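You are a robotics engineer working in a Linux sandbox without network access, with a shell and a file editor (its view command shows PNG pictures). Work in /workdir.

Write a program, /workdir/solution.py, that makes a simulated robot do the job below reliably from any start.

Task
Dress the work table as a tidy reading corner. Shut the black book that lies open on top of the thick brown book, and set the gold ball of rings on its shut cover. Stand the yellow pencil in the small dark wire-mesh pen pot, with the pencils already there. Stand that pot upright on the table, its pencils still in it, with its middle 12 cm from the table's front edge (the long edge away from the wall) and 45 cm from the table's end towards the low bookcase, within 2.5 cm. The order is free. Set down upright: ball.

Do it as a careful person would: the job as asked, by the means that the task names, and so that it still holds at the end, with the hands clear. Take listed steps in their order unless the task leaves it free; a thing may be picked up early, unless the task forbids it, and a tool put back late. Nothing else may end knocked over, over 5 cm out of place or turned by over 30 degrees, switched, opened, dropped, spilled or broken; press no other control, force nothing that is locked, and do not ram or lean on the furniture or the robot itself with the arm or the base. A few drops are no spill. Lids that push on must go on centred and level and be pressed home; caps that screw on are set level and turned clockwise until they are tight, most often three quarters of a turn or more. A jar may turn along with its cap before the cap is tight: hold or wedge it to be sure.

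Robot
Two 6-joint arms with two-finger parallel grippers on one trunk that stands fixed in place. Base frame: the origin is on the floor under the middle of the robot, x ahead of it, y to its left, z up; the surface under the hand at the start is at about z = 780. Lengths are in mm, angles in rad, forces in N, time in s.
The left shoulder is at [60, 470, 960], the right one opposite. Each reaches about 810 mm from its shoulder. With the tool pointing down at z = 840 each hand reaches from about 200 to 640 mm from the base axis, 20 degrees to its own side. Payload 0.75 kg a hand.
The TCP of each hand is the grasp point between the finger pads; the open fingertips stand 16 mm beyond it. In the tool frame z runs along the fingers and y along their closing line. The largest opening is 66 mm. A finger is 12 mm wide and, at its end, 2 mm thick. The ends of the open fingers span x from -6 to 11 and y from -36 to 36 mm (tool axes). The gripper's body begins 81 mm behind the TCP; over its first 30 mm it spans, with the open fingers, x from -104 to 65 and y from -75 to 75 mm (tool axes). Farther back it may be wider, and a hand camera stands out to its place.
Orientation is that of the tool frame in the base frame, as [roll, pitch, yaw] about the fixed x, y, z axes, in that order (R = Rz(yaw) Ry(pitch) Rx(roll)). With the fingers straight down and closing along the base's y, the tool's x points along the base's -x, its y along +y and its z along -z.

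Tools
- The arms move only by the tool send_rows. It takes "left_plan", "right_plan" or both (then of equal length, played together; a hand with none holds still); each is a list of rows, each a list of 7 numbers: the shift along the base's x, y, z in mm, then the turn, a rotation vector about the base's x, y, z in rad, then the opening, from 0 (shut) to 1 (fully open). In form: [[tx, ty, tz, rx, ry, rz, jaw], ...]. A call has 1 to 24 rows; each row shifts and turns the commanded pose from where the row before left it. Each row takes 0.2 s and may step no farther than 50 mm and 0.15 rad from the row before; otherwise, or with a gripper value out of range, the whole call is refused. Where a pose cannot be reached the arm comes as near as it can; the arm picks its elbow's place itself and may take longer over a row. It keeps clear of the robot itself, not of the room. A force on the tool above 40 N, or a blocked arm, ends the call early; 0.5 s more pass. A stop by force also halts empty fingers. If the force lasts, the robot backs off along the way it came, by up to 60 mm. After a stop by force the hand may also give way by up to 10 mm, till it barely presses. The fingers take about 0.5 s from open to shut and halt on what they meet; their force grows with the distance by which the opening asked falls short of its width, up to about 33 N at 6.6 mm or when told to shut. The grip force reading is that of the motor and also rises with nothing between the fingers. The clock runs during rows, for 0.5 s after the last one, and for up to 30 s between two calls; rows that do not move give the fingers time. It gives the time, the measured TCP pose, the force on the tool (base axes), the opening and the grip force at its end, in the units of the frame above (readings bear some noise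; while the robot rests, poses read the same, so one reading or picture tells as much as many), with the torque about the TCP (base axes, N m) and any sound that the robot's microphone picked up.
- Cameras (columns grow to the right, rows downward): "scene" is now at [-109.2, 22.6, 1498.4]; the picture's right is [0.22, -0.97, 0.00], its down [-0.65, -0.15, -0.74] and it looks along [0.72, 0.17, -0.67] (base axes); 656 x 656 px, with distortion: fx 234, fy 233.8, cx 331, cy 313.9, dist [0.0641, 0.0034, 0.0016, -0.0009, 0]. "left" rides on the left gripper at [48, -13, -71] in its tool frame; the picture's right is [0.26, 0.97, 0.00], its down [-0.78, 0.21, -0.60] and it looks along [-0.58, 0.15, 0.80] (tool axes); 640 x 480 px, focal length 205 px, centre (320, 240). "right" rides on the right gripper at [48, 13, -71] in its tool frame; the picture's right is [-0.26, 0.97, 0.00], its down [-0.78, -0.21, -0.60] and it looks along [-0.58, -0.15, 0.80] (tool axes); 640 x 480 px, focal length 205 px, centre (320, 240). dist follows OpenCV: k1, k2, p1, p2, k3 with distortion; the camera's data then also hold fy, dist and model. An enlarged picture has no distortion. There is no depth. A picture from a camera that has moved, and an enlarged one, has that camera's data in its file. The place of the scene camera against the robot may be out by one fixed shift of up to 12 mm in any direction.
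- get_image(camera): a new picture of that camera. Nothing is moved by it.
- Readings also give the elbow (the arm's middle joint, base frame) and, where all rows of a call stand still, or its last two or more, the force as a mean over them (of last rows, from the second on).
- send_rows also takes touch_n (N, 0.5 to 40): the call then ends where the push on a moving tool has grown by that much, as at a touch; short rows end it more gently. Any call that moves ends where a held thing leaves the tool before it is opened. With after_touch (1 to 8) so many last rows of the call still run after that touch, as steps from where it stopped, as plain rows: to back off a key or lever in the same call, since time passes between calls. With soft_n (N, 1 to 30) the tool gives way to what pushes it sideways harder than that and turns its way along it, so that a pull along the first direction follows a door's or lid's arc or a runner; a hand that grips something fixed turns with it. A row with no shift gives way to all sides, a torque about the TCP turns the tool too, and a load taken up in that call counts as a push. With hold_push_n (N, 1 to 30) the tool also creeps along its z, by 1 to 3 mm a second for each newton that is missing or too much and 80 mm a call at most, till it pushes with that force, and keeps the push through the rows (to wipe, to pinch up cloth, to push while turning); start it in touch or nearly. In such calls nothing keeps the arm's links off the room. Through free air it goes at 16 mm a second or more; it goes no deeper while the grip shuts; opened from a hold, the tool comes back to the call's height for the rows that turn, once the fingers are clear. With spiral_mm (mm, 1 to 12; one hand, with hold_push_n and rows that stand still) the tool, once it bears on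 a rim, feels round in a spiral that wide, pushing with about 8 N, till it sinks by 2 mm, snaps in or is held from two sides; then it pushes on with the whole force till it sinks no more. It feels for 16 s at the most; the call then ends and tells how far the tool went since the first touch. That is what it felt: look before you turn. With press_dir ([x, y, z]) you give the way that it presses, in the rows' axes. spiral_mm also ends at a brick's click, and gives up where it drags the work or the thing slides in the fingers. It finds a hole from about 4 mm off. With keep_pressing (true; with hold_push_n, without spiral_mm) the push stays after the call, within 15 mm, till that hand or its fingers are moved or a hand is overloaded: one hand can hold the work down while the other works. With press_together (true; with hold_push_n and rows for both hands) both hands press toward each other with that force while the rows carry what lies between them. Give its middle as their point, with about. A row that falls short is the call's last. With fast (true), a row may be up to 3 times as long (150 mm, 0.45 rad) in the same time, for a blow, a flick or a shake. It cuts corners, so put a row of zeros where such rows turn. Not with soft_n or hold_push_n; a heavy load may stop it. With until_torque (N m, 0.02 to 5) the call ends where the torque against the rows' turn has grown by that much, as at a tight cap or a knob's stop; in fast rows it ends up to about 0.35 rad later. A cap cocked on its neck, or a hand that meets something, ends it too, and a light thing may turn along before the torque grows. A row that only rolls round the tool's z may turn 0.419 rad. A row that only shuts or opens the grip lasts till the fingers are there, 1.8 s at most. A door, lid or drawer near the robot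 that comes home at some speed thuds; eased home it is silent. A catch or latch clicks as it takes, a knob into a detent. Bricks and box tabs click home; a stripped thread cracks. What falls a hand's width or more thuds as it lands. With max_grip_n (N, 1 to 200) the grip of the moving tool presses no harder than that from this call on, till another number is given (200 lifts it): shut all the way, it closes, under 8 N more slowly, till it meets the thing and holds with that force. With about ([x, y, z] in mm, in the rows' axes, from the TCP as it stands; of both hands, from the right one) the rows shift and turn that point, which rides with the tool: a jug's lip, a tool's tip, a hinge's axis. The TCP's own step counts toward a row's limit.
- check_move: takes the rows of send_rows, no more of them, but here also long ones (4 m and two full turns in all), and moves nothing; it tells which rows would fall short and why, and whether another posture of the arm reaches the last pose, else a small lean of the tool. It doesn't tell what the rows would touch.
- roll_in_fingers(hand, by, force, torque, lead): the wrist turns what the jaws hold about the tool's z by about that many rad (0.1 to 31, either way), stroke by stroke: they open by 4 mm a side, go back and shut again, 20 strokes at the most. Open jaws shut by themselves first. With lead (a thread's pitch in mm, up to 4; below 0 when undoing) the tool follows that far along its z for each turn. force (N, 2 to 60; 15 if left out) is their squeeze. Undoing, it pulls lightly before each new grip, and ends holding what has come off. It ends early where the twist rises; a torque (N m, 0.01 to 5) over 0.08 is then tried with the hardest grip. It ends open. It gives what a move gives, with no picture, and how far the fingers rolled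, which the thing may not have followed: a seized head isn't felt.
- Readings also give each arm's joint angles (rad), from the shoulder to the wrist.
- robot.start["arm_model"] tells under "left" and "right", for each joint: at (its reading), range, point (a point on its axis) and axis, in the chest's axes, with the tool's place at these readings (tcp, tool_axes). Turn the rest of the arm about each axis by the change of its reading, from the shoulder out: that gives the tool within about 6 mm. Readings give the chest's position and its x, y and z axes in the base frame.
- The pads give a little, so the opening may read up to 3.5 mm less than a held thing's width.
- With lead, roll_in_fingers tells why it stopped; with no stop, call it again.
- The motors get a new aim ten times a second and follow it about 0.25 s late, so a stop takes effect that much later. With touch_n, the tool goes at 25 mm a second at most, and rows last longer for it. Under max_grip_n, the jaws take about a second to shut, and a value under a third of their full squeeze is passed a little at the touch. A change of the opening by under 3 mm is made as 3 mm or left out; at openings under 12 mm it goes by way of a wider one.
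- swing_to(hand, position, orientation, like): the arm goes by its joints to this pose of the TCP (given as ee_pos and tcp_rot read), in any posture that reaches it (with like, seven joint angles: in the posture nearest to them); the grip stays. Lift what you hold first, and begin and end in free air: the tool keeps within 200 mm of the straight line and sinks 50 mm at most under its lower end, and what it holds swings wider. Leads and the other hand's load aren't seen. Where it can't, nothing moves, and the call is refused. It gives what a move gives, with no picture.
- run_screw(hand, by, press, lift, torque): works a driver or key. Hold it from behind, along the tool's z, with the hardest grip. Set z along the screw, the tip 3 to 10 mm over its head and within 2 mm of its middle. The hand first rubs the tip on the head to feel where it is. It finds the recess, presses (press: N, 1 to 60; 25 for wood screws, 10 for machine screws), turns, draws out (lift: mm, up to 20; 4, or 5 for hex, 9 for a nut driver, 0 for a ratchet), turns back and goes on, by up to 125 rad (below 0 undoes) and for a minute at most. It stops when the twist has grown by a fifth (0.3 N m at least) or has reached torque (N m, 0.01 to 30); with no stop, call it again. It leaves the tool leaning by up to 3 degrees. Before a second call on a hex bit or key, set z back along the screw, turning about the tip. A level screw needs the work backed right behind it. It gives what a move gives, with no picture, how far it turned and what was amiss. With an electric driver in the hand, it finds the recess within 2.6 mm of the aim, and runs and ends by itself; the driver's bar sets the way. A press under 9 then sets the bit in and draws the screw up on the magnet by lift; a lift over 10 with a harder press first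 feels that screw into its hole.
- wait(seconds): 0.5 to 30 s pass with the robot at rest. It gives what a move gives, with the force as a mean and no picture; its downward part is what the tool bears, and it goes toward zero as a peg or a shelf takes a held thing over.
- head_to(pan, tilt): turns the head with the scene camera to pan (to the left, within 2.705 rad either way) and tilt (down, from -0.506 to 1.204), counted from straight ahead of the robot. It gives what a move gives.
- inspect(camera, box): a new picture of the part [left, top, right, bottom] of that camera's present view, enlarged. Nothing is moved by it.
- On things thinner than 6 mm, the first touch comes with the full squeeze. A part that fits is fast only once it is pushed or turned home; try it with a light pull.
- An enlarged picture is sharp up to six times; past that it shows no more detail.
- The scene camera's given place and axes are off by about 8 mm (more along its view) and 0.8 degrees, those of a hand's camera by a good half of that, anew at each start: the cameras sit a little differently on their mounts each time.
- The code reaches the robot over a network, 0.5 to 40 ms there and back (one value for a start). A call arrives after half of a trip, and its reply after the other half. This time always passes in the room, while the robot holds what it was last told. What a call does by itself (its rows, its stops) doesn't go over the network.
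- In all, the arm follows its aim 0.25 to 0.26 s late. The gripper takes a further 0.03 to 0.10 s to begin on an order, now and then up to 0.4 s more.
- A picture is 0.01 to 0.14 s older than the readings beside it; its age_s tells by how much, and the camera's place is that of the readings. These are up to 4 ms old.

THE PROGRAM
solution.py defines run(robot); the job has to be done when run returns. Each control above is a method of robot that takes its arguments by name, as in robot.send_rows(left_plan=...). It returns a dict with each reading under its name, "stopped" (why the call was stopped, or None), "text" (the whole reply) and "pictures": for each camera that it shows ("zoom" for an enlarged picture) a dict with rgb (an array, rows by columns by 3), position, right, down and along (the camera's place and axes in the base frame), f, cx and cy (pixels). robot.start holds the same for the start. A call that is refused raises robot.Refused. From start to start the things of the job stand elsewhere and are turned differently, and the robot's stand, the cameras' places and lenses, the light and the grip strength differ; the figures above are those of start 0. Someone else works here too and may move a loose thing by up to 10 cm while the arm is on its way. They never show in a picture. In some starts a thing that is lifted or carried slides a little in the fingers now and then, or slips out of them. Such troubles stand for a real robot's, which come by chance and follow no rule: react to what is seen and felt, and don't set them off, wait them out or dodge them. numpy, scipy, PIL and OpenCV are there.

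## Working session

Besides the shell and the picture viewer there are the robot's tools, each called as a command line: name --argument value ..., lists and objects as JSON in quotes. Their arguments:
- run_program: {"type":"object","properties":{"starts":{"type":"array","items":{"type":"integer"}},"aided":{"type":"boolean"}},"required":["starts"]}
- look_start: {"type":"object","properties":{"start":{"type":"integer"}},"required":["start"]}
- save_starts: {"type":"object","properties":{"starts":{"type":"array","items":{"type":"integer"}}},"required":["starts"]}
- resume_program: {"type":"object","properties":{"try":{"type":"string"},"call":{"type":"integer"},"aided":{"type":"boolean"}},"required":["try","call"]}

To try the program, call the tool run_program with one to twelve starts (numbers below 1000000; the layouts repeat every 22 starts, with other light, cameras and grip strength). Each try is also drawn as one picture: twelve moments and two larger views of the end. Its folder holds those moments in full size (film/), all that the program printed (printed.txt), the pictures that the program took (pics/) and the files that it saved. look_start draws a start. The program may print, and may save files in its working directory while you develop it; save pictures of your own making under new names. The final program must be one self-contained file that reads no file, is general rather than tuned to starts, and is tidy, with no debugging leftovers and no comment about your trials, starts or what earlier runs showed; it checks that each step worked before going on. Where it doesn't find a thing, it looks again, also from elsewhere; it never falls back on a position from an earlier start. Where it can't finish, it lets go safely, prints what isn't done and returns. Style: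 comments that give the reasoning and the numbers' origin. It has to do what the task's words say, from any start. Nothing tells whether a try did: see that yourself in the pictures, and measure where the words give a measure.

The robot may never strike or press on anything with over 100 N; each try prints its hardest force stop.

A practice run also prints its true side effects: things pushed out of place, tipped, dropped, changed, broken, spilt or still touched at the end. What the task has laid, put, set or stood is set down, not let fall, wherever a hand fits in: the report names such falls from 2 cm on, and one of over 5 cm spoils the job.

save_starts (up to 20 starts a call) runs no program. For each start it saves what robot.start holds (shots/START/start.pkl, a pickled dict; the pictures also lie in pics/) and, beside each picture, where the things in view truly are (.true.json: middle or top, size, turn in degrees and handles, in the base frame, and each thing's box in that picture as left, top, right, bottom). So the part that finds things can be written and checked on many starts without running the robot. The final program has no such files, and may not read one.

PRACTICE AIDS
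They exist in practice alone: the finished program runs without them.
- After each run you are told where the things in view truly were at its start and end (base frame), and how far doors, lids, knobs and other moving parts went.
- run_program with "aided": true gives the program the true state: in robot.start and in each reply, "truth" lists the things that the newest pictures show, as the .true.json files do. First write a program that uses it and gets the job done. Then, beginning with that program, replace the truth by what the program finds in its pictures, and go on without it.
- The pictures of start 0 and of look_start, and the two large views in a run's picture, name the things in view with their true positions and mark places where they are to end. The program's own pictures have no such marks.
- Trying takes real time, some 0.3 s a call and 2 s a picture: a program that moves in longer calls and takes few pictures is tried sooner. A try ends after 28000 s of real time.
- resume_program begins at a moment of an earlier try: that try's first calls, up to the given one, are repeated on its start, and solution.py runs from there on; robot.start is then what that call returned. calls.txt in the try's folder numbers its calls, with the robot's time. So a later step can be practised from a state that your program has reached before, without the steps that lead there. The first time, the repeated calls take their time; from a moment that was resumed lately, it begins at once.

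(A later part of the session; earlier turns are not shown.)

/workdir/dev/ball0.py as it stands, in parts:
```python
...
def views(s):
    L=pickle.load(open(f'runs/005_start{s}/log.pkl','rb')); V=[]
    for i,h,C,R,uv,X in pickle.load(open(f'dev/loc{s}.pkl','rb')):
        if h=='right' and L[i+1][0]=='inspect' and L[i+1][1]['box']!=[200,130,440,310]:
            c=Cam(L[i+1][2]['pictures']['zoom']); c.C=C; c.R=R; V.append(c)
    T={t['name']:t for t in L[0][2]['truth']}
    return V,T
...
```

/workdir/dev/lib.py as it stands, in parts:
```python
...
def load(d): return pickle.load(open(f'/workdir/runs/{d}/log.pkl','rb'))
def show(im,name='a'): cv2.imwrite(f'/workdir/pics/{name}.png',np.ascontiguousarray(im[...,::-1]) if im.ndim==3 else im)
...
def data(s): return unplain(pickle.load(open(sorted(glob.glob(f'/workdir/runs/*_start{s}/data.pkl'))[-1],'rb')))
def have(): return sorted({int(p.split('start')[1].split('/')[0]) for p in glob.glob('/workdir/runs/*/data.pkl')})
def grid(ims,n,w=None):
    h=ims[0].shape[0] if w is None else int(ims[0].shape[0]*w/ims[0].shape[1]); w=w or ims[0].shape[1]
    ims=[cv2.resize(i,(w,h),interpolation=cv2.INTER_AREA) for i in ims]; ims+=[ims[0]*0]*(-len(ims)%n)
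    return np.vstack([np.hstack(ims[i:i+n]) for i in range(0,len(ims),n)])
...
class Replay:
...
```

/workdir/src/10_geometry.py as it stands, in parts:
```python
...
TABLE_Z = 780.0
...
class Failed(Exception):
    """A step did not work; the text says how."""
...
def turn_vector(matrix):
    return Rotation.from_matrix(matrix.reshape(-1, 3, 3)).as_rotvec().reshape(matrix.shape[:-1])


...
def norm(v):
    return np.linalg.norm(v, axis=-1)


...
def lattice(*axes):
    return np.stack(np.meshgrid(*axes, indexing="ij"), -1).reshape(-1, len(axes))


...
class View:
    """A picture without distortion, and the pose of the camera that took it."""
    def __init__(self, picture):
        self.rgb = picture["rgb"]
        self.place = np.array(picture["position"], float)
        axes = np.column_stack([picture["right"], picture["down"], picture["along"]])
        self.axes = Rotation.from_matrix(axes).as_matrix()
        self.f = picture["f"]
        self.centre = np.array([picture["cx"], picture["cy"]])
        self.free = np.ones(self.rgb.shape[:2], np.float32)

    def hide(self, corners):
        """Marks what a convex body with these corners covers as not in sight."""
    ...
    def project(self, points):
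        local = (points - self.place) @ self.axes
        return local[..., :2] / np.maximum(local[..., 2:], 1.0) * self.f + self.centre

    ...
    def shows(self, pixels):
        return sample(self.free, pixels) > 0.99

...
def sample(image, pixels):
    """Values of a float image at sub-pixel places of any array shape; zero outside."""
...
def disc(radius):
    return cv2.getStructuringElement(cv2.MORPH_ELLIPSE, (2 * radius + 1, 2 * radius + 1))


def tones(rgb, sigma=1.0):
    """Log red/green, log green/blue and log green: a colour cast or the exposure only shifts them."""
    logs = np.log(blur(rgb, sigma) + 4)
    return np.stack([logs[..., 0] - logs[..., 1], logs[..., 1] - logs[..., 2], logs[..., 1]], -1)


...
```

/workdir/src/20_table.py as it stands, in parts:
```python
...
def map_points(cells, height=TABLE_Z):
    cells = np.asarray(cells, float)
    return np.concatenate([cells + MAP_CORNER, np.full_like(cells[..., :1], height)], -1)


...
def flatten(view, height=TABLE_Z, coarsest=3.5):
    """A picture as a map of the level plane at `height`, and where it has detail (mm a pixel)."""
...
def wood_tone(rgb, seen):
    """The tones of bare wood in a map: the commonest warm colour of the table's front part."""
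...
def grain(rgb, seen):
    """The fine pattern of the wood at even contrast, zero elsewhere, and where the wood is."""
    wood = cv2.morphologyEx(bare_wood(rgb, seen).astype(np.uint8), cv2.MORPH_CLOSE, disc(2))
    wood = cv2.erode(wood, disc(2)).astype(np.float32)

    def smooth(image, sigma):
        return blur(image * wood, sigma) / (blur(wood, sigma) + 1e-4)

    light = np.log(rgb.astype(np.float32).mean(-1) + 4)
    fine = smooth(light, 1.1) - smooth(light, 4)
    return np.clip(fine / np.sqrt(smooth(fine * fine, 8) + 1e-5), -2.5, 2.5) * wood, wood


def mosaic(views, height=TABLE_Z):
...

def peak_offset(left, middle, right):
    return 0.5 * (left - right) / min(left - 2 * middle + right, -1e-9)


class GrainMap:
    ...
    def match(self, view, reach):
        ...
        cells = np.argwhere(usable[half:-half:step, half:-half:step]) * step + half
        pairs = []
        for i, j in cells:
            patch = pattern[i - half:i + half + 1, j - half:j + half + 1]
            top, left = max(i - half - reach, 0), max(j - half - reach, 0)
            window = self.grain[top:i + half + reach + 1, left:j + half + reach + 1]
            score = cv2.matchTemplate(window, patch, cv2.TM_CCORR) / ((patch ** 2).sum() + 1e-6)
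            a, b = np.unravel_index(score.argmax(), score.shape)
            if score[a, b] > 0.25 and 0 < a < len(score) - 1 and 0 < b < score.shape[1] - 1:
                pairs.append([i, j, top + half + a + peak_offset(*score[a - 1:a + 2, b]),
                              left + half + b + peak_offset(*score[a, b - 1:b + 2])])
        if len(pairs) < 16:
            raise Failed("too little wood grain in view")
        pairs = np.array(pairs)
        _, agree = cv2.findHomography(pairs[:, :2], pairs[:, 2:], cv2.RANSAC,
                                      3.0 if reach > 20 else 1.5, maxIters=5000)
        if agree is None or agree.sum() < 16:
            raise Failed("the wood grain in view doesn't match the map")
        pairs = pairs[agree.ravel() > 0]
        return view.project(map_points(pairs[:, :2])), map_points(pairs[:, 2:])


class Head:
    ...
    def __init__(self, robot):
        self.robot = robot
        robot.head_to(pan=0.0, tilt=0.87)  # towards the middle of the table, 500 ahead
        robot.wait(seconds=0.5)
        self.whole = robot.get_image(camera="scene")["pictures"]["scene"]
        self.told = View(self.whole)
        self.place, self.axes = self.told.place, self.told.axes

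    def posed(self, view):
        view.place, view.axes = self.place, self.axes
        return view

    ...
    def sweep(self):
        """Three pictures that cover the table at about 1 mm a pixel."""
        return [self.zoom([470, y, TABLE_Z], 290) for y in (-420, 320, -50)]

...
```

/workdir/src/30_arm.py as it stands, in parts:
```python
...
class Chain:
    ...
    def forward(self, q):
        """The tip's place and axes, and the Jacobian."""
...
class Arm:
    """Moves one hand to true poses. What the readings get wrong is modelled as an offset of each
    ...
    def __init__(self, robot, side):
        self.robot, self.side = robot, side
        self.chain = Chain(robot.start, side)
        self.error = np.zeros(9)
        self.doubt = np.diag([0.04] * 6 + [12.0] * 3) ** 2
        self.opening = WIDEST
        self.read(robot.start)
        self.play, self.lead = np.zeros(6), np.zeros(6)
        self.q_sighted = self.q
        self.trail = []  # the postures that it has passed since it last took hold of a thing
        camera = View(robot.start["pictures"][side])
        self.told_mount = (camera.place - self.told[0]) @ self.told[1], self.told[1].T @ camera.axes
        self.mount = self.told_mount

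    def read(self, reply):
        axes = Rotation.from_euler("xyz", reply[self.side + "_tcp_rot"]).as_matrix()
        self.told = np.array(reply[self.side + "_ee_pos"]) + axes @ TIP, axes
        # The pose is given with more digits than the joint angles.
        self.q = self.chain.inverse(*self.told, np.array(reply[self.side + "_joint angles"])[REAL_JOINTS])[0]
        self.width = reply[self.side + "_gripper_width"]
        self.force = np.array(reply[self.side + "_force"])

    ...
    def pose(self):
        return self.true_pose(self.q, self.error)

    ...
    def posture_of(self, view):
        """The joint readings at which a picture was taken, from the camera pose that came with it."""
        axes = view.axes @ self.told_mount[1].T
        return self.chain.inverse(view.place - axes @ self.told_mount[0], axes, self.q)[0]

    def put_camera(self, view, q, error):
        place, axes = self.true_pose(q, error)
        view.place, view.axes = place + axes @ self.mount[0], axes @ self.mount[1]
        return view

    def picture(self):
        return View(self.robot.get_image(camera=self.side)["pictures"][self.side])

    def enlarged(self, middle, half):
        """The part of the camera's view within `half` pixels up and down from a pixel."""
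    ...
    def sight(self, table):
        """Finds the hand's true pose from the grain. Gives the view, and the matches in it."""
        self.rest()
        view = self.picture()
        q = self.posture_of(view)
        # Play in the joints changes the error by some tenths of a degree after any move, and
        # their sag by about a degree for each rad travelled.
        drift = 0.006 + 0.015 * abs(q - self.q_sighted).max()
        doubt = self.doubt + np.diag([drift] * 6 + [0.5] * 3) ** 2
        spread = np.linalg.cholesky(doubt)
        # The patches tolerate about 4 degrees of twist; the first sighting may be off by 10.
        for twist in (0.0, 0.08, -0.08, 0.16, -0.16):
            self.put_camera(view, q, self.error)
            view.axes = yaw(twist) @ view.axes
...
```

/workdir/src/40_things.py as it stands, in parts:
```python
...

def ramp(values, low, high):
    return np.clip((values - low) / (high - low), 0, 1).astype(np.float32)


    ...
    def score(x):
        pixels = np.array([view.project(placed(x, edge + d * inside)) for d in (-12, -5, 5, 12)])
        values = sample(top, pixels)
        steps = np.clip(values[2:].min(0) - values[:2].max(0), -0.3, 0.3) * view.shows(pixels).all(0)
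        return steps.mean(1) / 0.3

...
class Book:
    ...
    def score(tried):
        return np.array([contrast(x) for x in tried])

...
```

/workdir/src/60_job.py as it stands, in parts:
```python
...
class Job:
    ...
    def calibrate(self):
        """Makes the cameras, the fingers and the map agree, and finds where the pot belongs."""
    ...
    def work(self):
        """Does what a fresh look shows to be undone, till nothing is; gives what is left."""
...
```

View /workdir/pics/a.png

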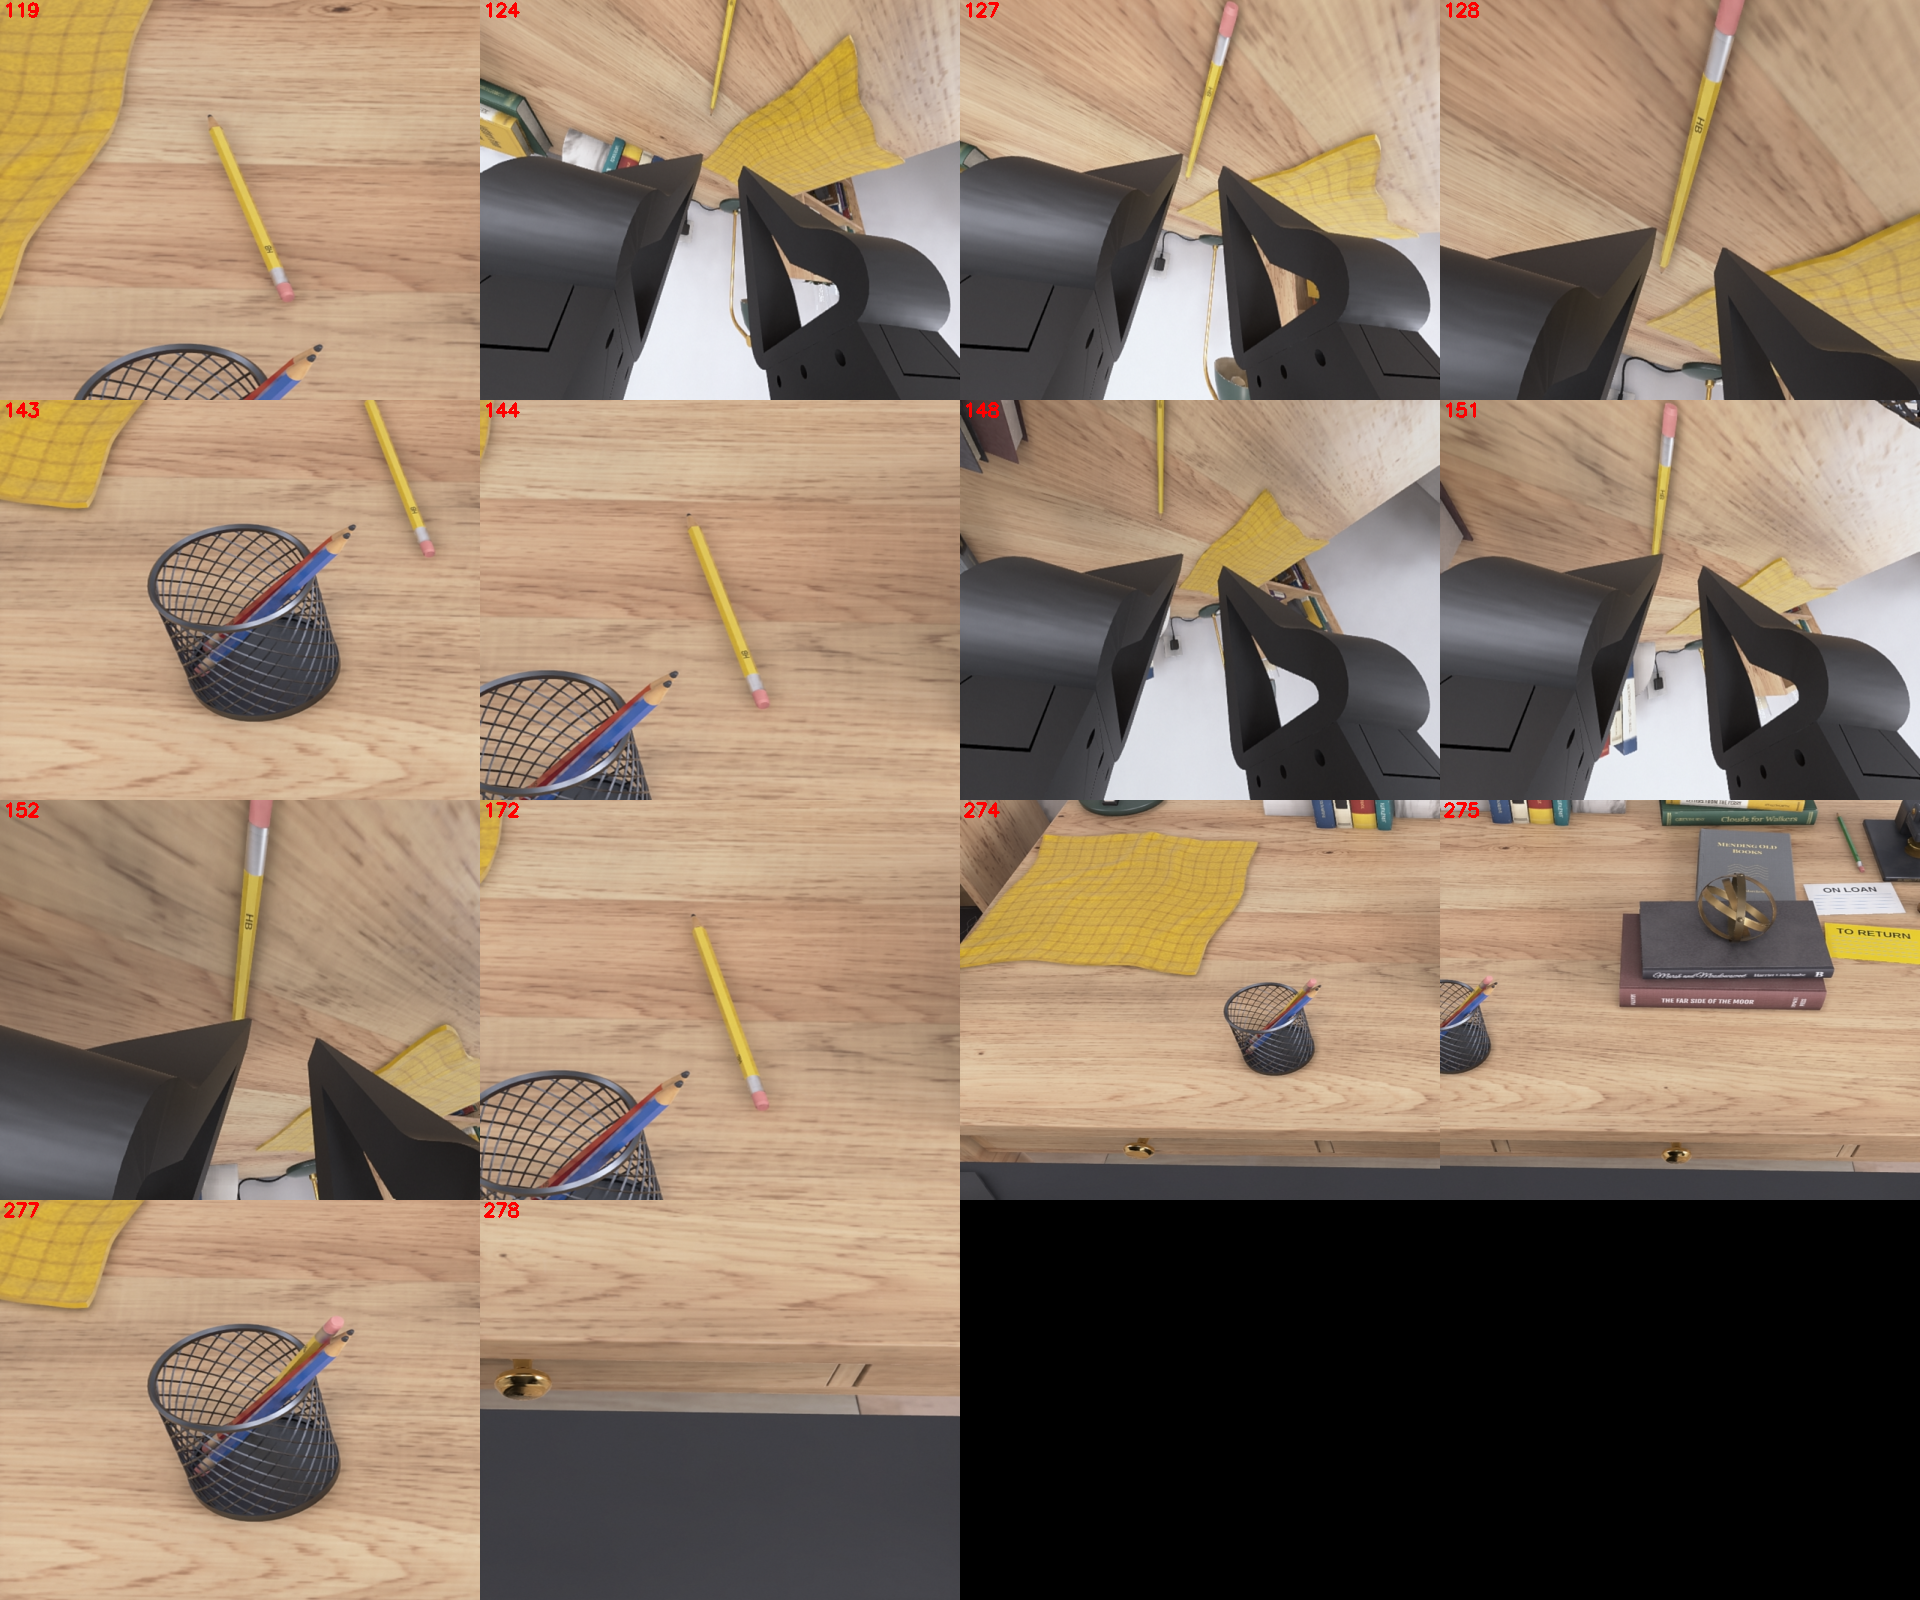

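```bash
cd /workdir && cat src/45_ball.py && cat dev/log.py dev/check.py && ls dev && grep -n "off_wood\|bare_wood\|wood_tone\|grain(\|mosaic(" src/*
```

```text
class Ball:
    """The ball of rings, as measured in pictures: five bands round one middle. In its own axes,
    x runs through the two pins and y is the normal of the dark outer ring, on which it stands.
    The second ring is riveted to that one; the other three swivel on the pins."""

    RADII = np.array([48.0, 46.75, 45.2, 43.65, 42.7])
    BAND = 9.3
    RIVETED = unit([-0.879, 0.469, 0.088])
    SPREAD = np.radians([84.0, -62.0, 24.0])  # the swivel rings' angles while nothing has turned them
    UPRIGHT = unit([0.410, 0.0, 0.912])  # standing upright, the pins slope by 24.2 degrees
    STANDS = 48.5  # the height of its middle when it stands

    def __init__(self, middle, axes, swivels):
        self.middle, self.axes, self.swivels = middle, axes, swivels
        own = [[0, 1, 0], self.RIVETED] + [[0, np.cos(angle), np.sin(angle)] for angle in swivels]
        self.normals = np.array(own) @ axes.T
        self.up = axes @ self.UPRIGHT
        self.tilt = np.arccos(np.clip(self.up[2], -1, 1))

    def moved(self, old, new):
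        """Where it is after the hand that holds it has gone from one pose to another."""
        spin = new[1] @ old[1].T
        return Ball(new[0] + spin @ (self.middle - old[0]), spin @ self.axes, self.swivels)

    def edges(self, count):
        points, directions = band_edges(self.normals, self.RADII[:len(self.normals)], count)
        return self.middle + points.reshape(-1, 3), directions.reshape(-1, 3)

    def gap(self, points, without):
        """The distance of points from all its bands but one."""
        points = points - self.middle
        heights = points @ np.delete(self.normals, without, 0).T
        radii = np.sqrt(np.maximum((points ** 2).sum(-1, keepdims=True) - heights ** 2, 0))
        return np.hypot(np.maximum(abs(heights) - self.BAND / 2, 0), radii - np.delete(self.RADII, without)).min(-1)

    def in_sight(self, points, eye):
        """Which points no band hides from the eye."""
        rays, eye = unit(points - eye), eye - self.middle
        reach, clear = norm(points - self.middle - eye), True
        for normal, radius in zip(self.normals, self.RADII):
            slope, height = rays @ normal, eye @ normal
            a, b, c = 1 - slope ** 2, rays @ eye - slope * height, eye @ eye - height ** 2 - radius ** 2
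            root = np.sqrt(np.maximum(b * b - a * c, 0))
            for hit in ((-b - root) / a, (-b + root) / a):
                clear &= ~((root > 0) & (abs(height + hit * slope) < self.BAND / 2 + 0.5) & (hit < reach - 1.5))
        return clear


def band_edges(normals, radii, count):
    """Points on both edges of bands round the origin, and the edges' directions: (band, point, 3)."""
    out = ring(1.0, count)[0] @ frames_round(normals)
    middles, half = out * np.reshape(radii, (-1, 1, 1)), normals[:, None] * Ball.BAND / 2
    return np.concatenate([middles - half, middles + half], 1), np.tile(np.cross(normals[:, None], out), (1, 2, 1))


def gold_score(view):
    """Gives a score for the ball's middles: brass up to its outline and none beyond. The brass is
    yellower or darker than the wood, but neither grey nor as yellow as cards and cloth."""
    red, yellow, light = np.moveaxis(off_wood(view.rgb, 0.7), -1, 0)
    gold = (ramp(yellow - 0.25 * light, 0.12, 0.2) * ramp(yellow, -0.1, -0.04) * ramp(-yellow, -0.8, -0.55)
            * ramp(red, -0.15, -0.08))
    gold = blur(cv2.morphologyEx(gold, cv2.MORPH_OPEN, disc(1)), 2)
    out = ring(1.0, 36)[0]

    def score(middles):
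        around = out @ frames_round(unit(middles - view.place))
        return sum(weight * sample(gold, view.project(middles[:, None] + radius * around)).mean(1)
                   for radius, weight in ((20, 0.2), (32, 0.3), (39, 0.3), (44, 0.3), (49, -1), (52, -1), (58, -0.5)))

    return score


def spot_ball(views, height):
    """Where the ball's middle is, if it is at about this height."""
    best = 0.0, None
    for view in views:
        middles = map_points(lattice(np.arange(0, 600, 8), np.arange(0, MAP_SHAPE[1], 8)), height)
        middles = middles[view.shows(view.project(middles))]
        if len(middles):
            score = gold_score(view)
            middle, value = climb(score, middles[score(middles).argmax()], [4, 4, 0], 2)
            best = max(best, (value, middle), key=lambda found: found[0])
    if best[0] < 0.12:
        raise Failed("the ball is not in view")
    return best[1]


def ridge_field(view, middle, sharpness):
    """Edges that stand out from their neighbours within some mm. Near the ball's outline any band
    would find edges of its own direction otherwise."""
    scale = view.f / ((middle - view.place) @ view.axes[:, 2])
    field = edge_field(view.rgb, max(0.3 * scale, 1.0))
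    field /= norm(field)[..., None] + 0.02
    return blur(field, sharpness * scale) - blur(field, 3.5 * sharpness * scale), scale


def ring_votes(view, middle, normals):
    """How well a band with each of the normals fits a view, for each ring's radius, once the
    middle is shifted across the view to where the best bands fit best; and that shift."""
    field, scale = ridge_field(view, middle, 0.7)

    def outlines(radius):
        points, directions = band_edges(normals, radius, 28)
        return [part.astype(np.float32) for part in view.across(middle + points, directions)]

    def votes(outline, shift):
        return edge_strength(field, outline[0] + shift, outline[1]).mean(1)

    outline = outlines(46.5)
    shifts = lattice(*[np.arange(-2, 2.1, 1.0) * scale] * 2).astype(np.float32)
    shift = max(shifts, key=lambda shift: np.sort(votes(outline, shift))[-10:].sum())
    return np.array([votes(outlines(radius), shift) for radius in Ball.RADII]), view.axes[:, :2] @ shift / scale


def guess_ball(views, middle, count):
    """The likeliest turns of the ball's two fixed rings, and how far each view has them shifted."""
    heights = (np.arange(2500) + 0.5) / 2500  # normals 3 degrees apart, on a golden spiral
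    normals = turn(np.arange(2500)[:, None] * 2.39996 * UP)[..., 0] * np.sqrt(1 - heights ** 2)[:, None]
    normals[:, 2] = heights
    votes, shifts = zip(*[ring_votes(view, middle, normals) for view in views])
    votes = np.tile(np.mean(votes, axis=0), 2)
    pins = np.concatenate([normals, -normals])
    nearest = cKDTree(pins)
    # Each way of the pins has a fan of normals, 3 degrees apart, for the rings that hold them.
    fan = ring(1.0, 120)[0] @ frames_round(pins)
    frames = np.stack(np.broadcast_arrays(pins[:, None], fan, np.cross(pins[:, None], fan)), -1)
    fan_votes = votes[:, nearest.query(fan)[1]]
    total = fan_votes[0] + votes[1, nearest.query(frames @ Ball.RIVETED)[1]]
    # Four rings meet at the pins: the four best of the fan that lie 9 degrees apart.
    rest = fan_votes.max(0)[:, :60]
    for _ in range(4):
        total += 0.7 * rest.max(1, keepdims=True)
        rest = np.where(abs((np.arange(60) - rest.argmax(1)[:, None] + 30) % 60 - 30) < 3, -1, rest)
    balls = []
    for index in np.argsort(-total, axis=None)[:3000]:
        axes = frames[divmod(index, 120)]
        if len(balls) < count and all(np.sum(axes * ball.axes) < 1 + 2 * np.cos(0.15) for ball in balls):
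            balls.append(Ball(middle, axes, []))
    return balls, np.array(shifts)


def fit_ball(views, ball, shifts, reaches):
    """Fits the ball's edges; each view may be shifted by a millimetre or two. Gives the ball,
    the views' shifts and the share of the edges that were found."""
    def parts(x):
        return Ball(x[:3], turn(x[3:6]) @ ball.axes, x[6:6 + len(ball.swivels)]), x[-3 * len(views):].reshape(-1, 3)

    def model(x, view, sight=True):
        guess, shift = parts(x)[0], parts(x)[1][views.index(view)]
        points, directions = guess.edges(60)
        return points + shift, directions, sight and guess.in_sight(points, view.place - shift)

    x = np.concatenate([ball.middle, np.zeros(3), ball.swivels, np.ravel(shifts)])
    x, share = fit_edges(views, model, x, [6.0] * 3 + [0.1] * (3 + len(ball.swivels)) + [1.0] * 3 * len(views), reaches)
    return *parts(x), share


def with_swivels(views, fields, ball, shifts):
    """Adds the swivel rings, each at the angle at which a band of its radius fits best."""
    angles = np.radians(np.arange(0, 180, 1.0))
    fan = Ball(ball.middle, ball.axes, angles).normals[2:]
    swivels = []
    for radius in Ball.RADII[2:]:
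        points, directions = band_edges(fan, radius, 60)
        known, votes = Ball(ball.middle, ball.axes, swivels), 0
        for view, field, shift in zip(views, fields, shifts):
            clear = known.in_sight(ball.middle + points, view.place - shift)
            strength = edge_strength(field, *view.across(ball.middle + shift + points, directions))
            votes += ((strength - 0.02) * clear).mean(1)
        swivels.append(angles[votes.argmax()])
    return Ball(ball.middle, ball.axes, np.array(swivels))


def find_ball(views, middle):
    """The ball's whole pose from several views, given its middle within about 2 cm. Gives what
    fit_ball does; the share is over 0.7 for the right pose and under 0.65 for any other."""
    scores = [gold_score(view) for view in views]
    middle = climb(lambda middles: sum(score(middles) for score in scores), middle, [6, 6, 6], 3)[0]
    guesses, first_shifts = guess_ball(views, middle, 8)
    fields = [ridge_field(view, middle, 0.3)[0] for view in views]

    def complete(guess, shifts):
        ball, shifts, _ = fit_ball(views, Ball(guess.middle, guess.axes, []), shifts, (2.5, 1.5, 1.0))
        return fit_ball(views, with_swivels(views, fields, ball, shifts), shifts, (1.5, 1.0))

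    fits = [complete(guess, first_shifts) for guess in guesses]
    # Half a turn about the rivets leaves the fixed rings as they were and moves the pins by 11 degrees.
    ball, shifts, _ = max(fits, key=lambda fit: fit[2])
    fits.append(complete(Ball(ball.middle, turn(np.pi * unit(np.cross(*ball.normals[:2]))) @ ball.axes, []), shifts))
    # A ring seen on edge fits any radius, so the rings' even spread gets a hearing of its own.
    ball, shifts, _ = max(fits, key=lambda fit: fit[2])
    fits.append(fit_ball(views, Ball(ball.middle, ball.axes, Ball.SPREAD), shifts, (1.5, 1.0)))
    return max(fits, key=lambda fit: fit[2])


import pickle
class Log:
    def __init__(s,robot): s._r=robot; s.start=robot.start; s.Refused=robot.Refused; s.L=[('start',{},robot.start)]
    def __getattr__(s,n):
        def f(**k):
            r=getattr(s._r,n)(**k); s.L.append((n,k,r)); return r
        return f
    def note(s,name,x): s.L.append(('note',name,x))
    def save(s): pickle.dump(s.L,open('log.pkl','wb'))
np.set_printoptions(precision=1,suppress=True,linewidth=170)
np.set_printoptions(precision=1,suppress=True,linewidth=170)
def plain(x): return dict(x.__dict__,VIEW=1) if isinstance(x,View) else {k:plain(v) for k,v in x.items()} if isinstance(x,dict) else [plain(v) for v in x] if isinstance(x,(list,tuple)) else x
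_run=globals().get("run")
def run(robot):
    robot=Log(robot)
    try: go(robot)
    finally: robot.save()
import ast,builtins,sys,symtable
src=open('/workdir/solution.py').read(); g={}; exec(compile(src,'solution.py','exec'),g); assert 'run' in g
def walk(t):
    for s in t.get_symbols():
        if s.is_global() and s.is_referenced() and s.get_name() not in g and not hasattr(builtins,s.get_name()): print('UNDEFINED',s.get_name(),'in',t.get_name())
    for c in t.get_children(): walk(c)
walk(symtable.symtable(src,'s','exec')); print('ok',src.count('\n'),'lines')
ball0.py
ball1.py
balls.pkl
balltruth.py
base.py
check.py
cue.py
fing.py
fing2.py
fing3.py
fr.py
full.py
lib.py
loc.py
loc10.pkl
loc19.pkl
loc2.py
loc3.pkl
log.py
p1.py
p2.py
p3.py
q.py
set1.py
set2.py
spy.py
t1.py
t2.py
t3.py
vote.py
src/20_table.py:41:def wood_tone(rgb, seen):
src/20_table.py:51:def bare_wood(rgb, seen):
src/20_table.py:52:    tone, wood = wood_tone(rgb, seen)
src/20_table.py:57:def grain(rgb, seen):
src/20_table.py:59:    wood = cv2.morphologyEx(bare_wood(rgb, seen).astype(np.uint8), cv2.MORPH_CLOSE, disc(2))
src/20_table.py:70:def mosaic(views, height=TABLE_Z):
src/20_table.py:87:        self.grain, self.wood = grain(*mosaic(views))
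src/20_table.py:91:        pattern, wood = grain(*flatten(view))
src/40_things.py:5:def off_wood(rgb, sigma=1.0):
src/40_things.py:25:    tone = off_wood(view.rgb, 2.0)
src/40_things.py:95:    tone = off_wood(view.rgb)
src/40_things.py:111:    ink = cv2.morphologyEx(mosaic(views, Book.TOP)[0][..., 1], cv2.MORPH_BLACKHAT, disc(4)) > 25
src/40_things.py:156:    red, yellow, light = np.moveaxis(off_wood(view.rgb), -1, 0)
src/40_things.py:225:    tone = off_wood(view.rgb, sigma)
src/40_things.py:255:    tone = off_wood(view.rgb)
src/40_things.py:278:    tone = off_wood(view.rgb, 0.7)
src/45_ball.py:61:    red, yellow, light = np.moveaxis(off_wood(view.rgb, 0.7), -1, 0)
```

```bash
cd /workdir && python - <<'E'
import re
def sub(f,a,b,n=1):
    s=open(f).read(); assert s.count(a)>=1,(f,a); s=s.replace(a,b) if n==0 else s.replace(a,b,n); open(f,'w').write(s)
f='src/20_table.py'
s=open(f).read()
a=s.index('def wood_tone'); b=s.index('    wood = cv2.erode(wood, disc(2))')
s=s[:a]+'''def wood_tone(view):
    """The tones of bare wood to a camera, from a picture taken high over the table: the commonest
    warm colour of its front part. From near by, the book's cream cover would outnumber the wood."""
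    pixels = view.project(lattice(np.arange(280, 620, 10), np.arange(-700, 500, 10), [TABLE_Z]))
    tone = sample(tones(view.rgb, 1.5), pixels[view.shows(pixels)])
    warm = (tone[:, 0] + tone[:, 1] > 0.15) & (tone[:, 1] < 0.45) & (tone[:, 2] > 4.3)
    if warm.sum() < 100:
        raise Failed("the table is not in view")
    return np.median(tone[warm], axis=0)


def like_wood(tone, wood):
    """The grain, glints and soft shadows stay within these shifts of tone; the things don't."""
    return np.all((tone - wood > [-0.11, -0.075, -0.7]) & (tone - wood < [0.11, 0.15, 0.6]), axis=-1)


def off_wood(view, sigma=1.0):
    """The tones of a picture less those of the wood in it, which takes out light and colour cast."""
    tone = tones(view.rgb, sigma)
    bare = like_wood(tone, view.wood)
    return tone - (np.median(tone[bare], axis=0) if bare.mean() > 0.05 else view.wood)


def grain(views):
    """A map of the wood's fine pattern at even contrast, zero elsewhere, and where the wood is."""
    rgb, seen = mosaic(views)
    wood = seen & like_wood(tones(rgb, 1.5), views[0].wood)
    wood = cv2.morphologyEx(wood.astype(np.uint8), cv2.MORPH_CLOSE, disc(2))
'''+s[b:]
m=s[s.index('def mosaic'):s.index('def peak_offset')]
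s=s.replace(m,'').replace('def wood_tone',m+'def wood_tone')
s=s.replace('grain(*mosaic(views))','grain(views)').replace('grain(*flatten(view))','grain([view])')
s=s.replace('''        self.place, self.axes = self.told.place, self.told.axes
''','''        self.place, self.axes, self.wood = self.told.place, self.told.axes, wood_tone(self.told)
''').replace('view.place, view.axes = self.place, self.axes','view.place, view.axes, view.wood = self.place, self.axes, self.wood')
open(f,'w').write(s)
f='src/40_things.py'
s=open(f).read()
s=s[:s.index('def off_wood')]+s[s.index('def ramp'):]
s=s.replace('off_wood(view.rgb','off_wood(view'); open(f,'w').write(s)
sub('src/45_ball.py','off_wood(view.rgb','off_wood(view')
sub('src/10_geometry.py','''        self.free = np.ones(self.rgb.shape[:2], np.float32)
''','''        self.free = np.ones(self.rgb.shape[:2], np.float32)
        self.wood = None  # the tones that the table has to this camera
''')
f='src/30_arm.py'
sub(f,'''        self.mount = self.told_mount

''','''        self.mount, self.wood = self.told_mount, None

''')
sub(f,'view.place, view.axes = place + axes @ self.mount[0], axes @ self.mount[1]','view.place, view.axes, view.wood = place + axes @ self.mount[0], axes @ self.mount[1], self.wood')
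sub(f,'''    def picture(self):
        return View(self.robot.get_image(camera=self.side)["pictures"][self.side])

''','')
sub(f,'''        view = self.picture()
        q = self.posture_of(view)
''','''        view = View(self.robot.get_image(camera=self.side)["pictures"][self.side])
        q = self.posture_of(view)
        if self.wood is None:
            self.wood = wood_tone(view)
''')
E
cat >> dev/lib.py <<'E'
def woody(d):
    "gives the views of a data set their wood tones"
    vs=[]
    def walk(x):
        if isinstance(x,View): vs.append(x)
        elif isinstance(x,dict): [walk(v) for v in x.values()]
        elif isinstance(x,list): [walk(v) for v in x]
    walk(d); return vs
def sightings(d,stop=10**9):
    "(call, side, view with its told pose) of every whole hand picture"
    return [(i,k['camera'],r) for i,(c,k,r) in enumerate(load(d)) if c=='get_image' and k['camera']!='scene' and i<stop]
E
cat > dev/q.py <<'E'
exec(open('/workdir/dev/lib.py').read())
om=GrainMap.match
import sys
def run1(d):
    r=Replay(d); j=Job(r)
    def sight(a,t):
        p=a.pose
        try: out=orig(a,t); print(r.i,a.side[0],len(out[1]),(a.pose[0]-p[0]),np.degrees(turn_vector(a.pose[1]@p[1].T)),'span',np.ptp(out[2][:,:2],axis=0))
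        except Failed as f: print(r.i,a.side,'fail'); raise
        return out
    Arm.sight=sight
    # replay blindly: skip to the next recorded call of the wanted kind
    try: j.work()
    except End as e: print('end',e)
orig=Arm.sight
for d in sys.argv[1:]: print(d); run1(d)
E
python dev/q.py 014_start5 014_start3; python - <<'E'
exec(open('/workdir/dev/lib.py').read())
d=data(19); print({k:type(v) for k,v in d.items()}); print(have())
E
```

```text
014_start5
19 l 423 [11.3  7.6  6. ] [ 0.9 -0.5  3.6] span [639.6 578.9]
23 l 398 [6.8 4.7 2.7] [ 0.6 -0.2 -0.4] span [645.4 630.1]
32 r 406 [12.4 -1.8  6.6] [-0.6  1.8 -0.3] span [612.9 825.9]
36 r 380 [ 0.6 -0.1 -1. ] [-0.6 -0.1 -0. ] span [629.5 739.2]
39 l 408 [ 3.  -6.5 -9.8] [-0.4  0.3 -0. ] span [646.7 646.6]
50 l 390 [3.1 3.2 6.6] [-1.6  0.6  0.1] span [510.1 930. ]
53 l 411 [-1.1  0.6  0.3] [-0.  -0.1 -0.4] span [468.1 571.8]
63 l 447 [ 1.2  2.2 -0.6] [-0.  -0.1 -0.5] span [275.1 439.7]
82 r 353 [ 6.9  3.  -1.9] [0.8 0.2 0.5] span [629.9 409.5]
85 r 124 [-0.1  0.7 -0.2] [ 0.1  0.  -0. ] span [603.1 353.8]
end 93 send_rows
014_start3
19 l 437 [ 6.1 -0.2 -4.1] [ 2.7 -1.6 -2.7] span [587.6 667. ]
23 l 364 [7.7 0.5 2.7] [-0.  -0.7 -0.3] span [645.5 631.5]
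32 r 379 [-9.6  8.2 -6. ] [ 1.1 -2.5 -4.1] span [559.6 899.9]
36 r 362 [-4.3  2.4 -5.1] [ 1.  -0.6  0.4] span [662.1 780. ]
39 l 363 [-10.1   2.5  -1.8] [-0.4 -0.5  0.5] span [646.4 591. ]
51 l 408 [ 3.   2.9 -0.4] [-0.3  1.5  0.1] span [504.2 463.8]
54 l 375 [-1.4  0.7 -1.2] [-0.1 -0.2 -0.5] span [468.4 390.5]
66 l 387 [ 0.1 -2.5  1.7] [-0.2 -0.1 -0.4] span [180.  587.1]
87 r 269 [-2.1 -2.9  8.3] [1.6 1.4 0.2] span [377.3 566.5]
90 r 93 [-4.5 -5.4  0.2] [-0.7 -0.4  0.6] span [466.9 365.9]
end 98 send_rows
{'sweep': <class 'list'>, 'truth': <class 'dict'>, 'book': <class '__main__.View'>, 'pot': <class '__main__.View'>, 'pencil': <class '__main__.View'>, 'ball': <class '__main__.View'>, 'corner': <class '__main__.View'>, 'hpot': <class 'list'>, 'hpencil': <class 'list'>, 'hball': <class 'list'>, 'mount': <class 'list'>}
[0, 2, 3, 5, 12, 16, 19]
```

```bash
cd /workdir && cat >> dev/lib.py <<'E'
class Stub:
    "gives one logged reply for any call"
    class Refused(Exception): pass
    def __init__(s,r): s.r=r
    def __getattr__(s,n): return lambda **k: s.r
def calibrated(d):
    r=Replay(d); j=Job(r); j.calibrate(); return r,j
def walk_log(d,stop=10**9):
    "yields (index, kind, view, job) for each picture after the calibration; hand views have been sighted"
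    r,j=calibrated(d); L=r.L; sweep=[]; arms={a.side:a for a in j.arms}
    boxes=[k['box'] for c,k,_ in L if c=='inspect' and k['camera']=='scene'][:3]
    for i in range(r.i+1,min(len(L),stop)):
        c,k,rep=L[i]
        if c=='send_rows':
            for a in j.arms: a.read(rep)
        elif c=='inspect' and k['camera']=='scene':
            v=j.head.posed(View(rep['pictures']['zoom']))
            if k['box'][2]-k['box'][0]>150 and abs(np.array(boxes)-k['box']).max(1).min()<15:
                sweep.append(v)
                if len(sweep)==3: j.sweep=sweep; j.table=GrainMap(sweep); sweep=[]; yield i,'sweep',j.sweep,j
            else: yield i,'head',v,j
        elif c=='inspect':
            a=arms[k['camera']]; v=View(rep['pictures']['zoom']); yield i,'zoom',a.put_camera(v,a.posture_of(v),a.error),j
        elif c=='get_image':
            a=arms[k['camera']]; a.robot=Stub(dict(L[i-1][2],pictures=rep['pictures'],stopped=None)); p=a.pose
            try: out=a.sight(j.table); a.jump=a.pose[0]-p[0]; a.out=out; j.last=a; yield i,'hand',out[0],j
            except Failed: yield i,'lost',None,j
E
python - <<'E'
f='/workdir/src/20_table.py'
s=open(f).read()
s=s.replace("left + half + b + peak_offset(*score[a, b - 1:b + 2])])","left + half + b + peak_offset(*score[a, b - 1:b + 2]), score[a, b]])")
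s=s.replace("pairs[:, 2:]","pairs[:, 2:4]")
s=s.replace("        return view.project(map_points(pairs[:, :2]))","        self.stat = len(cells), len(pairs), np.median(pairs[:, 4])\n        return view.project(map_points(pairs[:, :2]))")
open('/tmp/20.py','w').write(s)
E
cat > dev/q.py <<'E'
exec(open('/workdir/dev/lib.py').read()); exec(open('/tmp/20.py').read())
for d in sys.argv[1:]:
    out=[]
    for i,kind,v,j in walk_log(d,300):
        if kind=='hand':
            a=j.last; J=a.chain.forward(a.q)[2][:3]; J=np.hstack([J,np.eye(3)]); sd=np.sqrt(np.linalg.eigvalsh(J@a.doubt@J.T).max())
            out.append(f'{i}{a.side[0]} {j.table.stat[1]}/{j.table.stat[0]} s{j.table.stat[2]:.2f} j{norm(a.jump):.0f} sd{sd:.1f}')
        if kind=='lost': out.append(f'{i} LOST')
    print(d,' | '.join(out))
E
(python dev/q.py 014_start5 014_start3 013_start2 > /tmp/o1 2>&1 & python dev/q.py 014_start19 014_start14 013_start12 >/tmp/o2 2>&1; wait); cat /tmp/o1 /tmp/o2
```

```text
014_start5 50l 390/427 s0.79 j8 sd0.2 | 53l 411/438 s0.83 j1 sd0.1 | 63l 447/467 s0.95 j3 sd0.1 | 82r 353/409 s0.77 j7 sd0.3 | 85r 124/181 s0.58 j1 sd0.3 | 93r 87/128 s0.70 j2 sd0.6 | 109r 190/208 s0.77 j4 sd0.2 | 112r 48/54 s0.61 j2 sd0.3 | 130l 432/446 s0.87 j2 sd0.1 | 133l 409/428 s0.89 j2 sd0.1 | 144l 366/416 s0.81 j7 sd0.2 | 148l 358/405 s0.83 j1 sd0.1 | 163l 387/404 s0.77 j3 sd0.2 | 175l 397/413 s0.77 j0 sd0.2 | 187l 397/412 s0.78 j0 sd0.2 | 194r 406/414 s0.69 j1 sd0.2 | 197r 50/51 s0.82 j1 sd0.7 | 211l 392/418 s0.79 j0 sd0.2 | 218r 435/457 s0.71 j2 sd0.2 | 221r 70/75 s0.90 j2 sd0.6 | 235l 395/413 s0.77 j0 sd0.2 | 247l 393/413 s0.80 j0 sd0.2 | 259l 390/411 s0.78 j0 sd0.2 | 266r 424/444 s0.73 j2 sd0.2 | 269r 134/151 s0.91 j2 sd0.4 | 283l 396/413 s0.78 j0 sd0.2 | 290r 374/397 s0.78 j2 sd0.2 | 293 LOST
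014_start3 51l 408/433 s0.92 j4 sd0.2 | 54l 375/409 s0.94 j2 sd0.2 | 66l 387/414 s0.98 j3 sd0.2 | 87r 269/316 s0.64 j9 sd0.4 | 90r 93/210 s0.67 j7 sd0.8 | 98r 352/409 s0.80 j4 sd0.3 | 113l 440/445 s0.95 j3 sd0.2 | 116l 428/435 s0.96 j0 sd0.2 | 127l 352/414 s0.88 j6 sd0.2 | 131l 393/427 s0.88 j1 sd0.2 | 149r 397/428 s0.89 j7 sd0.1 | 155r 393/416 s0.88 j3 sd0.3 | 158r 361/373 s0.88 j1 sd0.3 | 167r 149/208 s0.64 j4 sd0.5 | 170r 437/454 s0.84 j6 sd0.2 | 180r 436/456 s0.85 j1 sd0.2 | 203r 409/440 s0.88 j0 sd0.2
013_start2 51l 430/456 s0.82 j8 sd0.2 | 54l 414/444 s0.85 j3 sd0.2 | 64l 425/444 s0.93 j2 sd0.2 | 84r 365/427 s0.87 j4 sd0.2 | 87r 255/284 s0.83 j2 sd0.2 | 95r 468/475 s0.85 j1 sd0.2 | 112l 343/387 s0.76 j3 sd0.2 | 115l 374/454 s0.71 j1 sd0.2 | 128l 244/420 s0.66 j5 sd0.2 | 132l 261/449 s0.73 j3 sd0.3 | 150r 417/443 s0.89 j2 sd0.1 | 155r 448/473 s0.89 j3 sd0.2 | 158r 312/328 s0.84 j2 sd0.2 | 171r 349/398 s0.68 j1 sd0.3 | 174r 394/438 s0.86 j1 sd0.1 | 179r 386/424 s0.85 j0 sd0.1 | 203r 398/406 s0.86 j4 sd0.1 | 207r 378/401 s0.83 j1 sd0.2 | 211r 417/440 s0.82 j1 sd0.1
014_start19 56l 424/450 s0.93 j42 sd0.6 | 59l 387/413 s0.94 j2 sd0.7 | 71l 416/450 s0.98 j15 sd0.5 | 91l 370/372 s0.98 j15 sd0.4 | 94l 247/249 s0.95 j2 sd0.2 | 106l 319/319 s0.96 j1 sd0.3 | 124l 401/402 s0.95 j4 sd0.2 | 127l 422/428 s0.96 j1 sd0.1 | 148l 416/425 s0.94 j3 sd0.2 | 151l 427/467 s0.89 j1 sd0.1 | 177r 411/445 s0.86 j9 sd0.5 | 182r 364/433 s0.84 j4 sd0.6 | 185r 401/461 s0.82 j3 sd0.5 | 199r 403/462 s0.84 j4 sd0.5 | 203r 413/449 s0.81 j12 sd0.3 | 210r 373/406 s0.82 j0 sd0.3 | 237r 406/425 s0.87 j3 sd0.2 | 241r 401/414 s0.81 j1 sd0.3 | 246l 406/417 s0.94 j1 sd0.1 | 249l 402/418 s0.90 j1 sd0.1 | 260l 405/423 s0.90 j2 sd0.1 | 264l 418/464 s0.91 j1 sd0.1 | 283r 410/417 s0.87 j0 sd0.3 | 287r 417/426 s0.82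 j0 sd0.3 | 293l 398/418 s0.92 j4 sd0.2 | 296l 312/312 s0.96 j1 sd0.2
014_start14 55l 384/426 s0.83 j11 sd0.1 | 58l 384/404 s0.87 j1 sd0.1 | 70l 423/444 s0.95 j4 sd0.1 | 90l 446/463 s0.94 j7 sd0.4 | 93l 295/317 s0.94 j1 sd0.2 | 103l 282/283 s0.89 j2 sd0.3 | 119l 382/436 s0.81 j3 sd0.1 | 122l 400/432 s0.71 j1 sd0.1 | 137l 371/395 s0.83 j2 sd0.1 | 140l 408/435 s0.84 j1 sd0.1 | 154l 377/428 s0.83 j4 sd0.2 | 158l 367/411 s0.84 j1 sd0.2 | 174r 385/407 s0.92 j9 sd0.4 | 180r 417/441 s0.93 j3 sd0.3 | 183r 384/419 s0.94 j2 sd0.3 | 193r 370/404 s0.93 j1 sd0.3 | 197r 437/441 s0.95 j10 sd0.3 | 202r 460/464 s0.95 j0 sd0.3 | 231r 391/396 s0.93 j2 sd0.2 | 235r 393/396 s0.90 j2 sd0.2 | 239r 398/410 s0.86 j1 sd0.2
013_start12 50l 413/428 s0.91 j10 sd0.1 | 53l 388/407 s0.94 j0 sd0.1 | 64l 381/436 s0.96 j4 sd0.2 | 88l 389/409 s0.95 j2 sd0.1 | 91l 169/177 s0.95 j1 sd0.3 | 101l 386/397 s0.93 j2 sd0.2 | 119l 404/413 s0.91 j5 sd0.2 | 122l 427/447 s0.92 j2 sd0.1 | 134l 356/400 s0.82 j7 sd0.2 | 138l 385/428 s0.85 j1 sd0.1 | 156r 351/395 s0.81 j13 sd0.4 | 161r 379/429 s0.75 j6 sd0.2 | 164r 434/479 s0.85 j1 sd0.1 | 174r 229/292 s0.86 j3 sd0.4 | 178r 407/431 s0.85 j3 sd0.2 | 184r 339/431 s0.84 j1 sd0.2 | 207r 419/427 s0.83 j1 sd0.1
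```

```bash
cd /workdir && python - <<'E'
f='/workdir/src/20_table.py'
s=open(f).read()
s=s.replace("""            if score[a, b] > 0.25 and 0 < a""","""            # True matches score 0.6 and more once the pose is nearly right; chance gives 0.3.
            if score[a, b] > (0.25 if reach > 5 else 0.4) and 0 < a""")
open(f,'w').write(s)
E
cat > dev/q.py <<'E'
exec(open('/workdir/dev/lib.py').read()); exec(open('/tmp/20.py').read())
orig=Arm.sight; om=GrainMap.match
def match(t,v,reach):
    try: o=om(t,v,reach); print('   ',reach,t.stat); return o
    except Failed as f: print('   ',reach,f); raise
GrainMap.match=match
ims=[]
def sight(a,t):
    p=a.pose
    try: out=orig(a,t); print(r.i,a.side[0],len(out[1]),(a.pose[0]-p[0]),np.degrees(turn_vector(a.pose[1]@p[1].T)),'span',np.ptp(out[2][:,:2],axis=0),a.error*np.array([57]*6+[1]*3))
    except Failed as f: print(r.i,a.side,'fail'); raise
    finally:
        if a.side=='left':
            v=View(r.L[r.i][2]['pictures'][a.side]); a.put_camera(v,a.posture_of(v),a.error); f,seen=flatten(v); ims.append((f*seen[...,None])[:,700:]); ims.append(mosaic([j.head.posed(v) for v in j.sweep])[0][:,700:])
    return out
Arm.sight=sight
r=Replay('014_start19'); j=Job(r); j.calibrate(); print(j.goal,j.head.place-j.head.told.place,j.arms[0].mount[0]-j.arms[0].told_mount[0])
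show(grid(ims,4,480))
E
python dev/q.py
```

```text
    55 (397, 358, np.float64(0.7562318742275238))
    10 (432, 416, np.float64(0.9085457026958466))
    4 (431, 415, np.float64(0.9096813797950745))
19 l 415 [17.8  7.9  8.1] [ 2.7 -1.2 -2. ] span [589.  903.2] [-0.   0.4 -0.5 -2.8  0.9 -2.5 11.  -0.7  7.7]
    55 (413, 322, np.float64(0.8710876107215881))
    10 (408, 378, np.float64(0.9030343592166901))
    4 (408, 376, np.float64(0.9020942151546478))
23 l 376 [11.2 12.9 11.2] [ 0.1 -0.3 -0.2] span [577.8 674.1] [ 0.9  3.5 -4.1 -2.7  1.  -1.8  4.2 14.7 17.3]
    55 (422, 220, np.float64(0.5225901901721954))
    10 (400, 327, np.float64(0.8168688416481018))
    4 (401, 324, np.float64(0.8150985240936279))
32 r 324 [0.8 3.  8.6] [ 5.5  1.1 -6.1] span [552.7 509.4] [-2.8 -0.6 -0.4  5.5 -0.3  3.7 -1.   0.3  1.2]
    55 (438, 380, np.float64(0.7618339359760284))
    10 (397, 349, np.float64(0.7652799487113953))
    4 (396, 309, np.float64(0.7795083522796631))
36 r 309 [-1.9 -0.5 -8.9] [-0.1 -0.1  0.2] span [612.2 691.9] [-3.4 -1.2  0.5  5.2 -1.   2.9 -0.4  3.8 -5.5]
    55 (425, 385, np.float64(0.8417270183563232))
    10 (385, 356, np.float64(0.9141488075256348))
    4 (386, 359, np.float64(0.9141799807548523))
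    55 (439, 409, np.float64(0.7281594276428223))
    10 (385, 356, np.float64(0.91225266456604))
    4 (386, 359, np.float64(0.9140623807907104))
    55 (425, 344, np.float64(0.6680437922477722))
    10 (387, 355, np.float64(0.914257824420929))
    4 (386, 360, np.float64(0.9132661819458008))
    55 (401, 144, np.float64(0.4802699536085129))
    10 (394, 357, np.float64(0.9018890261650085))
    4 (389, 360, np.float64(0.9118017256259918))
    55 (438, 88, np.float64(0.4293272793292999))
    10 (396, 364, np.float64(0.9017761647701263))
    4 (387, 361, np.float64(0.9116018414497375))
39 left fail
    55 (459, 393, np.float64(0.8465889692306519))
    10 (395, 356, np.float64(0.8845569789409637))
    4 (395, 358, np.float64(0.8823292553424835))
42 l 358 [  1.8 -18.  -22.2] [-0.7 -0.8  0.2] span [588.6 641.2] [  2.8  -7.    3.3  -1.2   3.9   0.3  55.5  30.5 -16.9]
[386.6 203.4 780. ] [18.4 11.9 -9.6] [-5.1  1.7  1.3]
```

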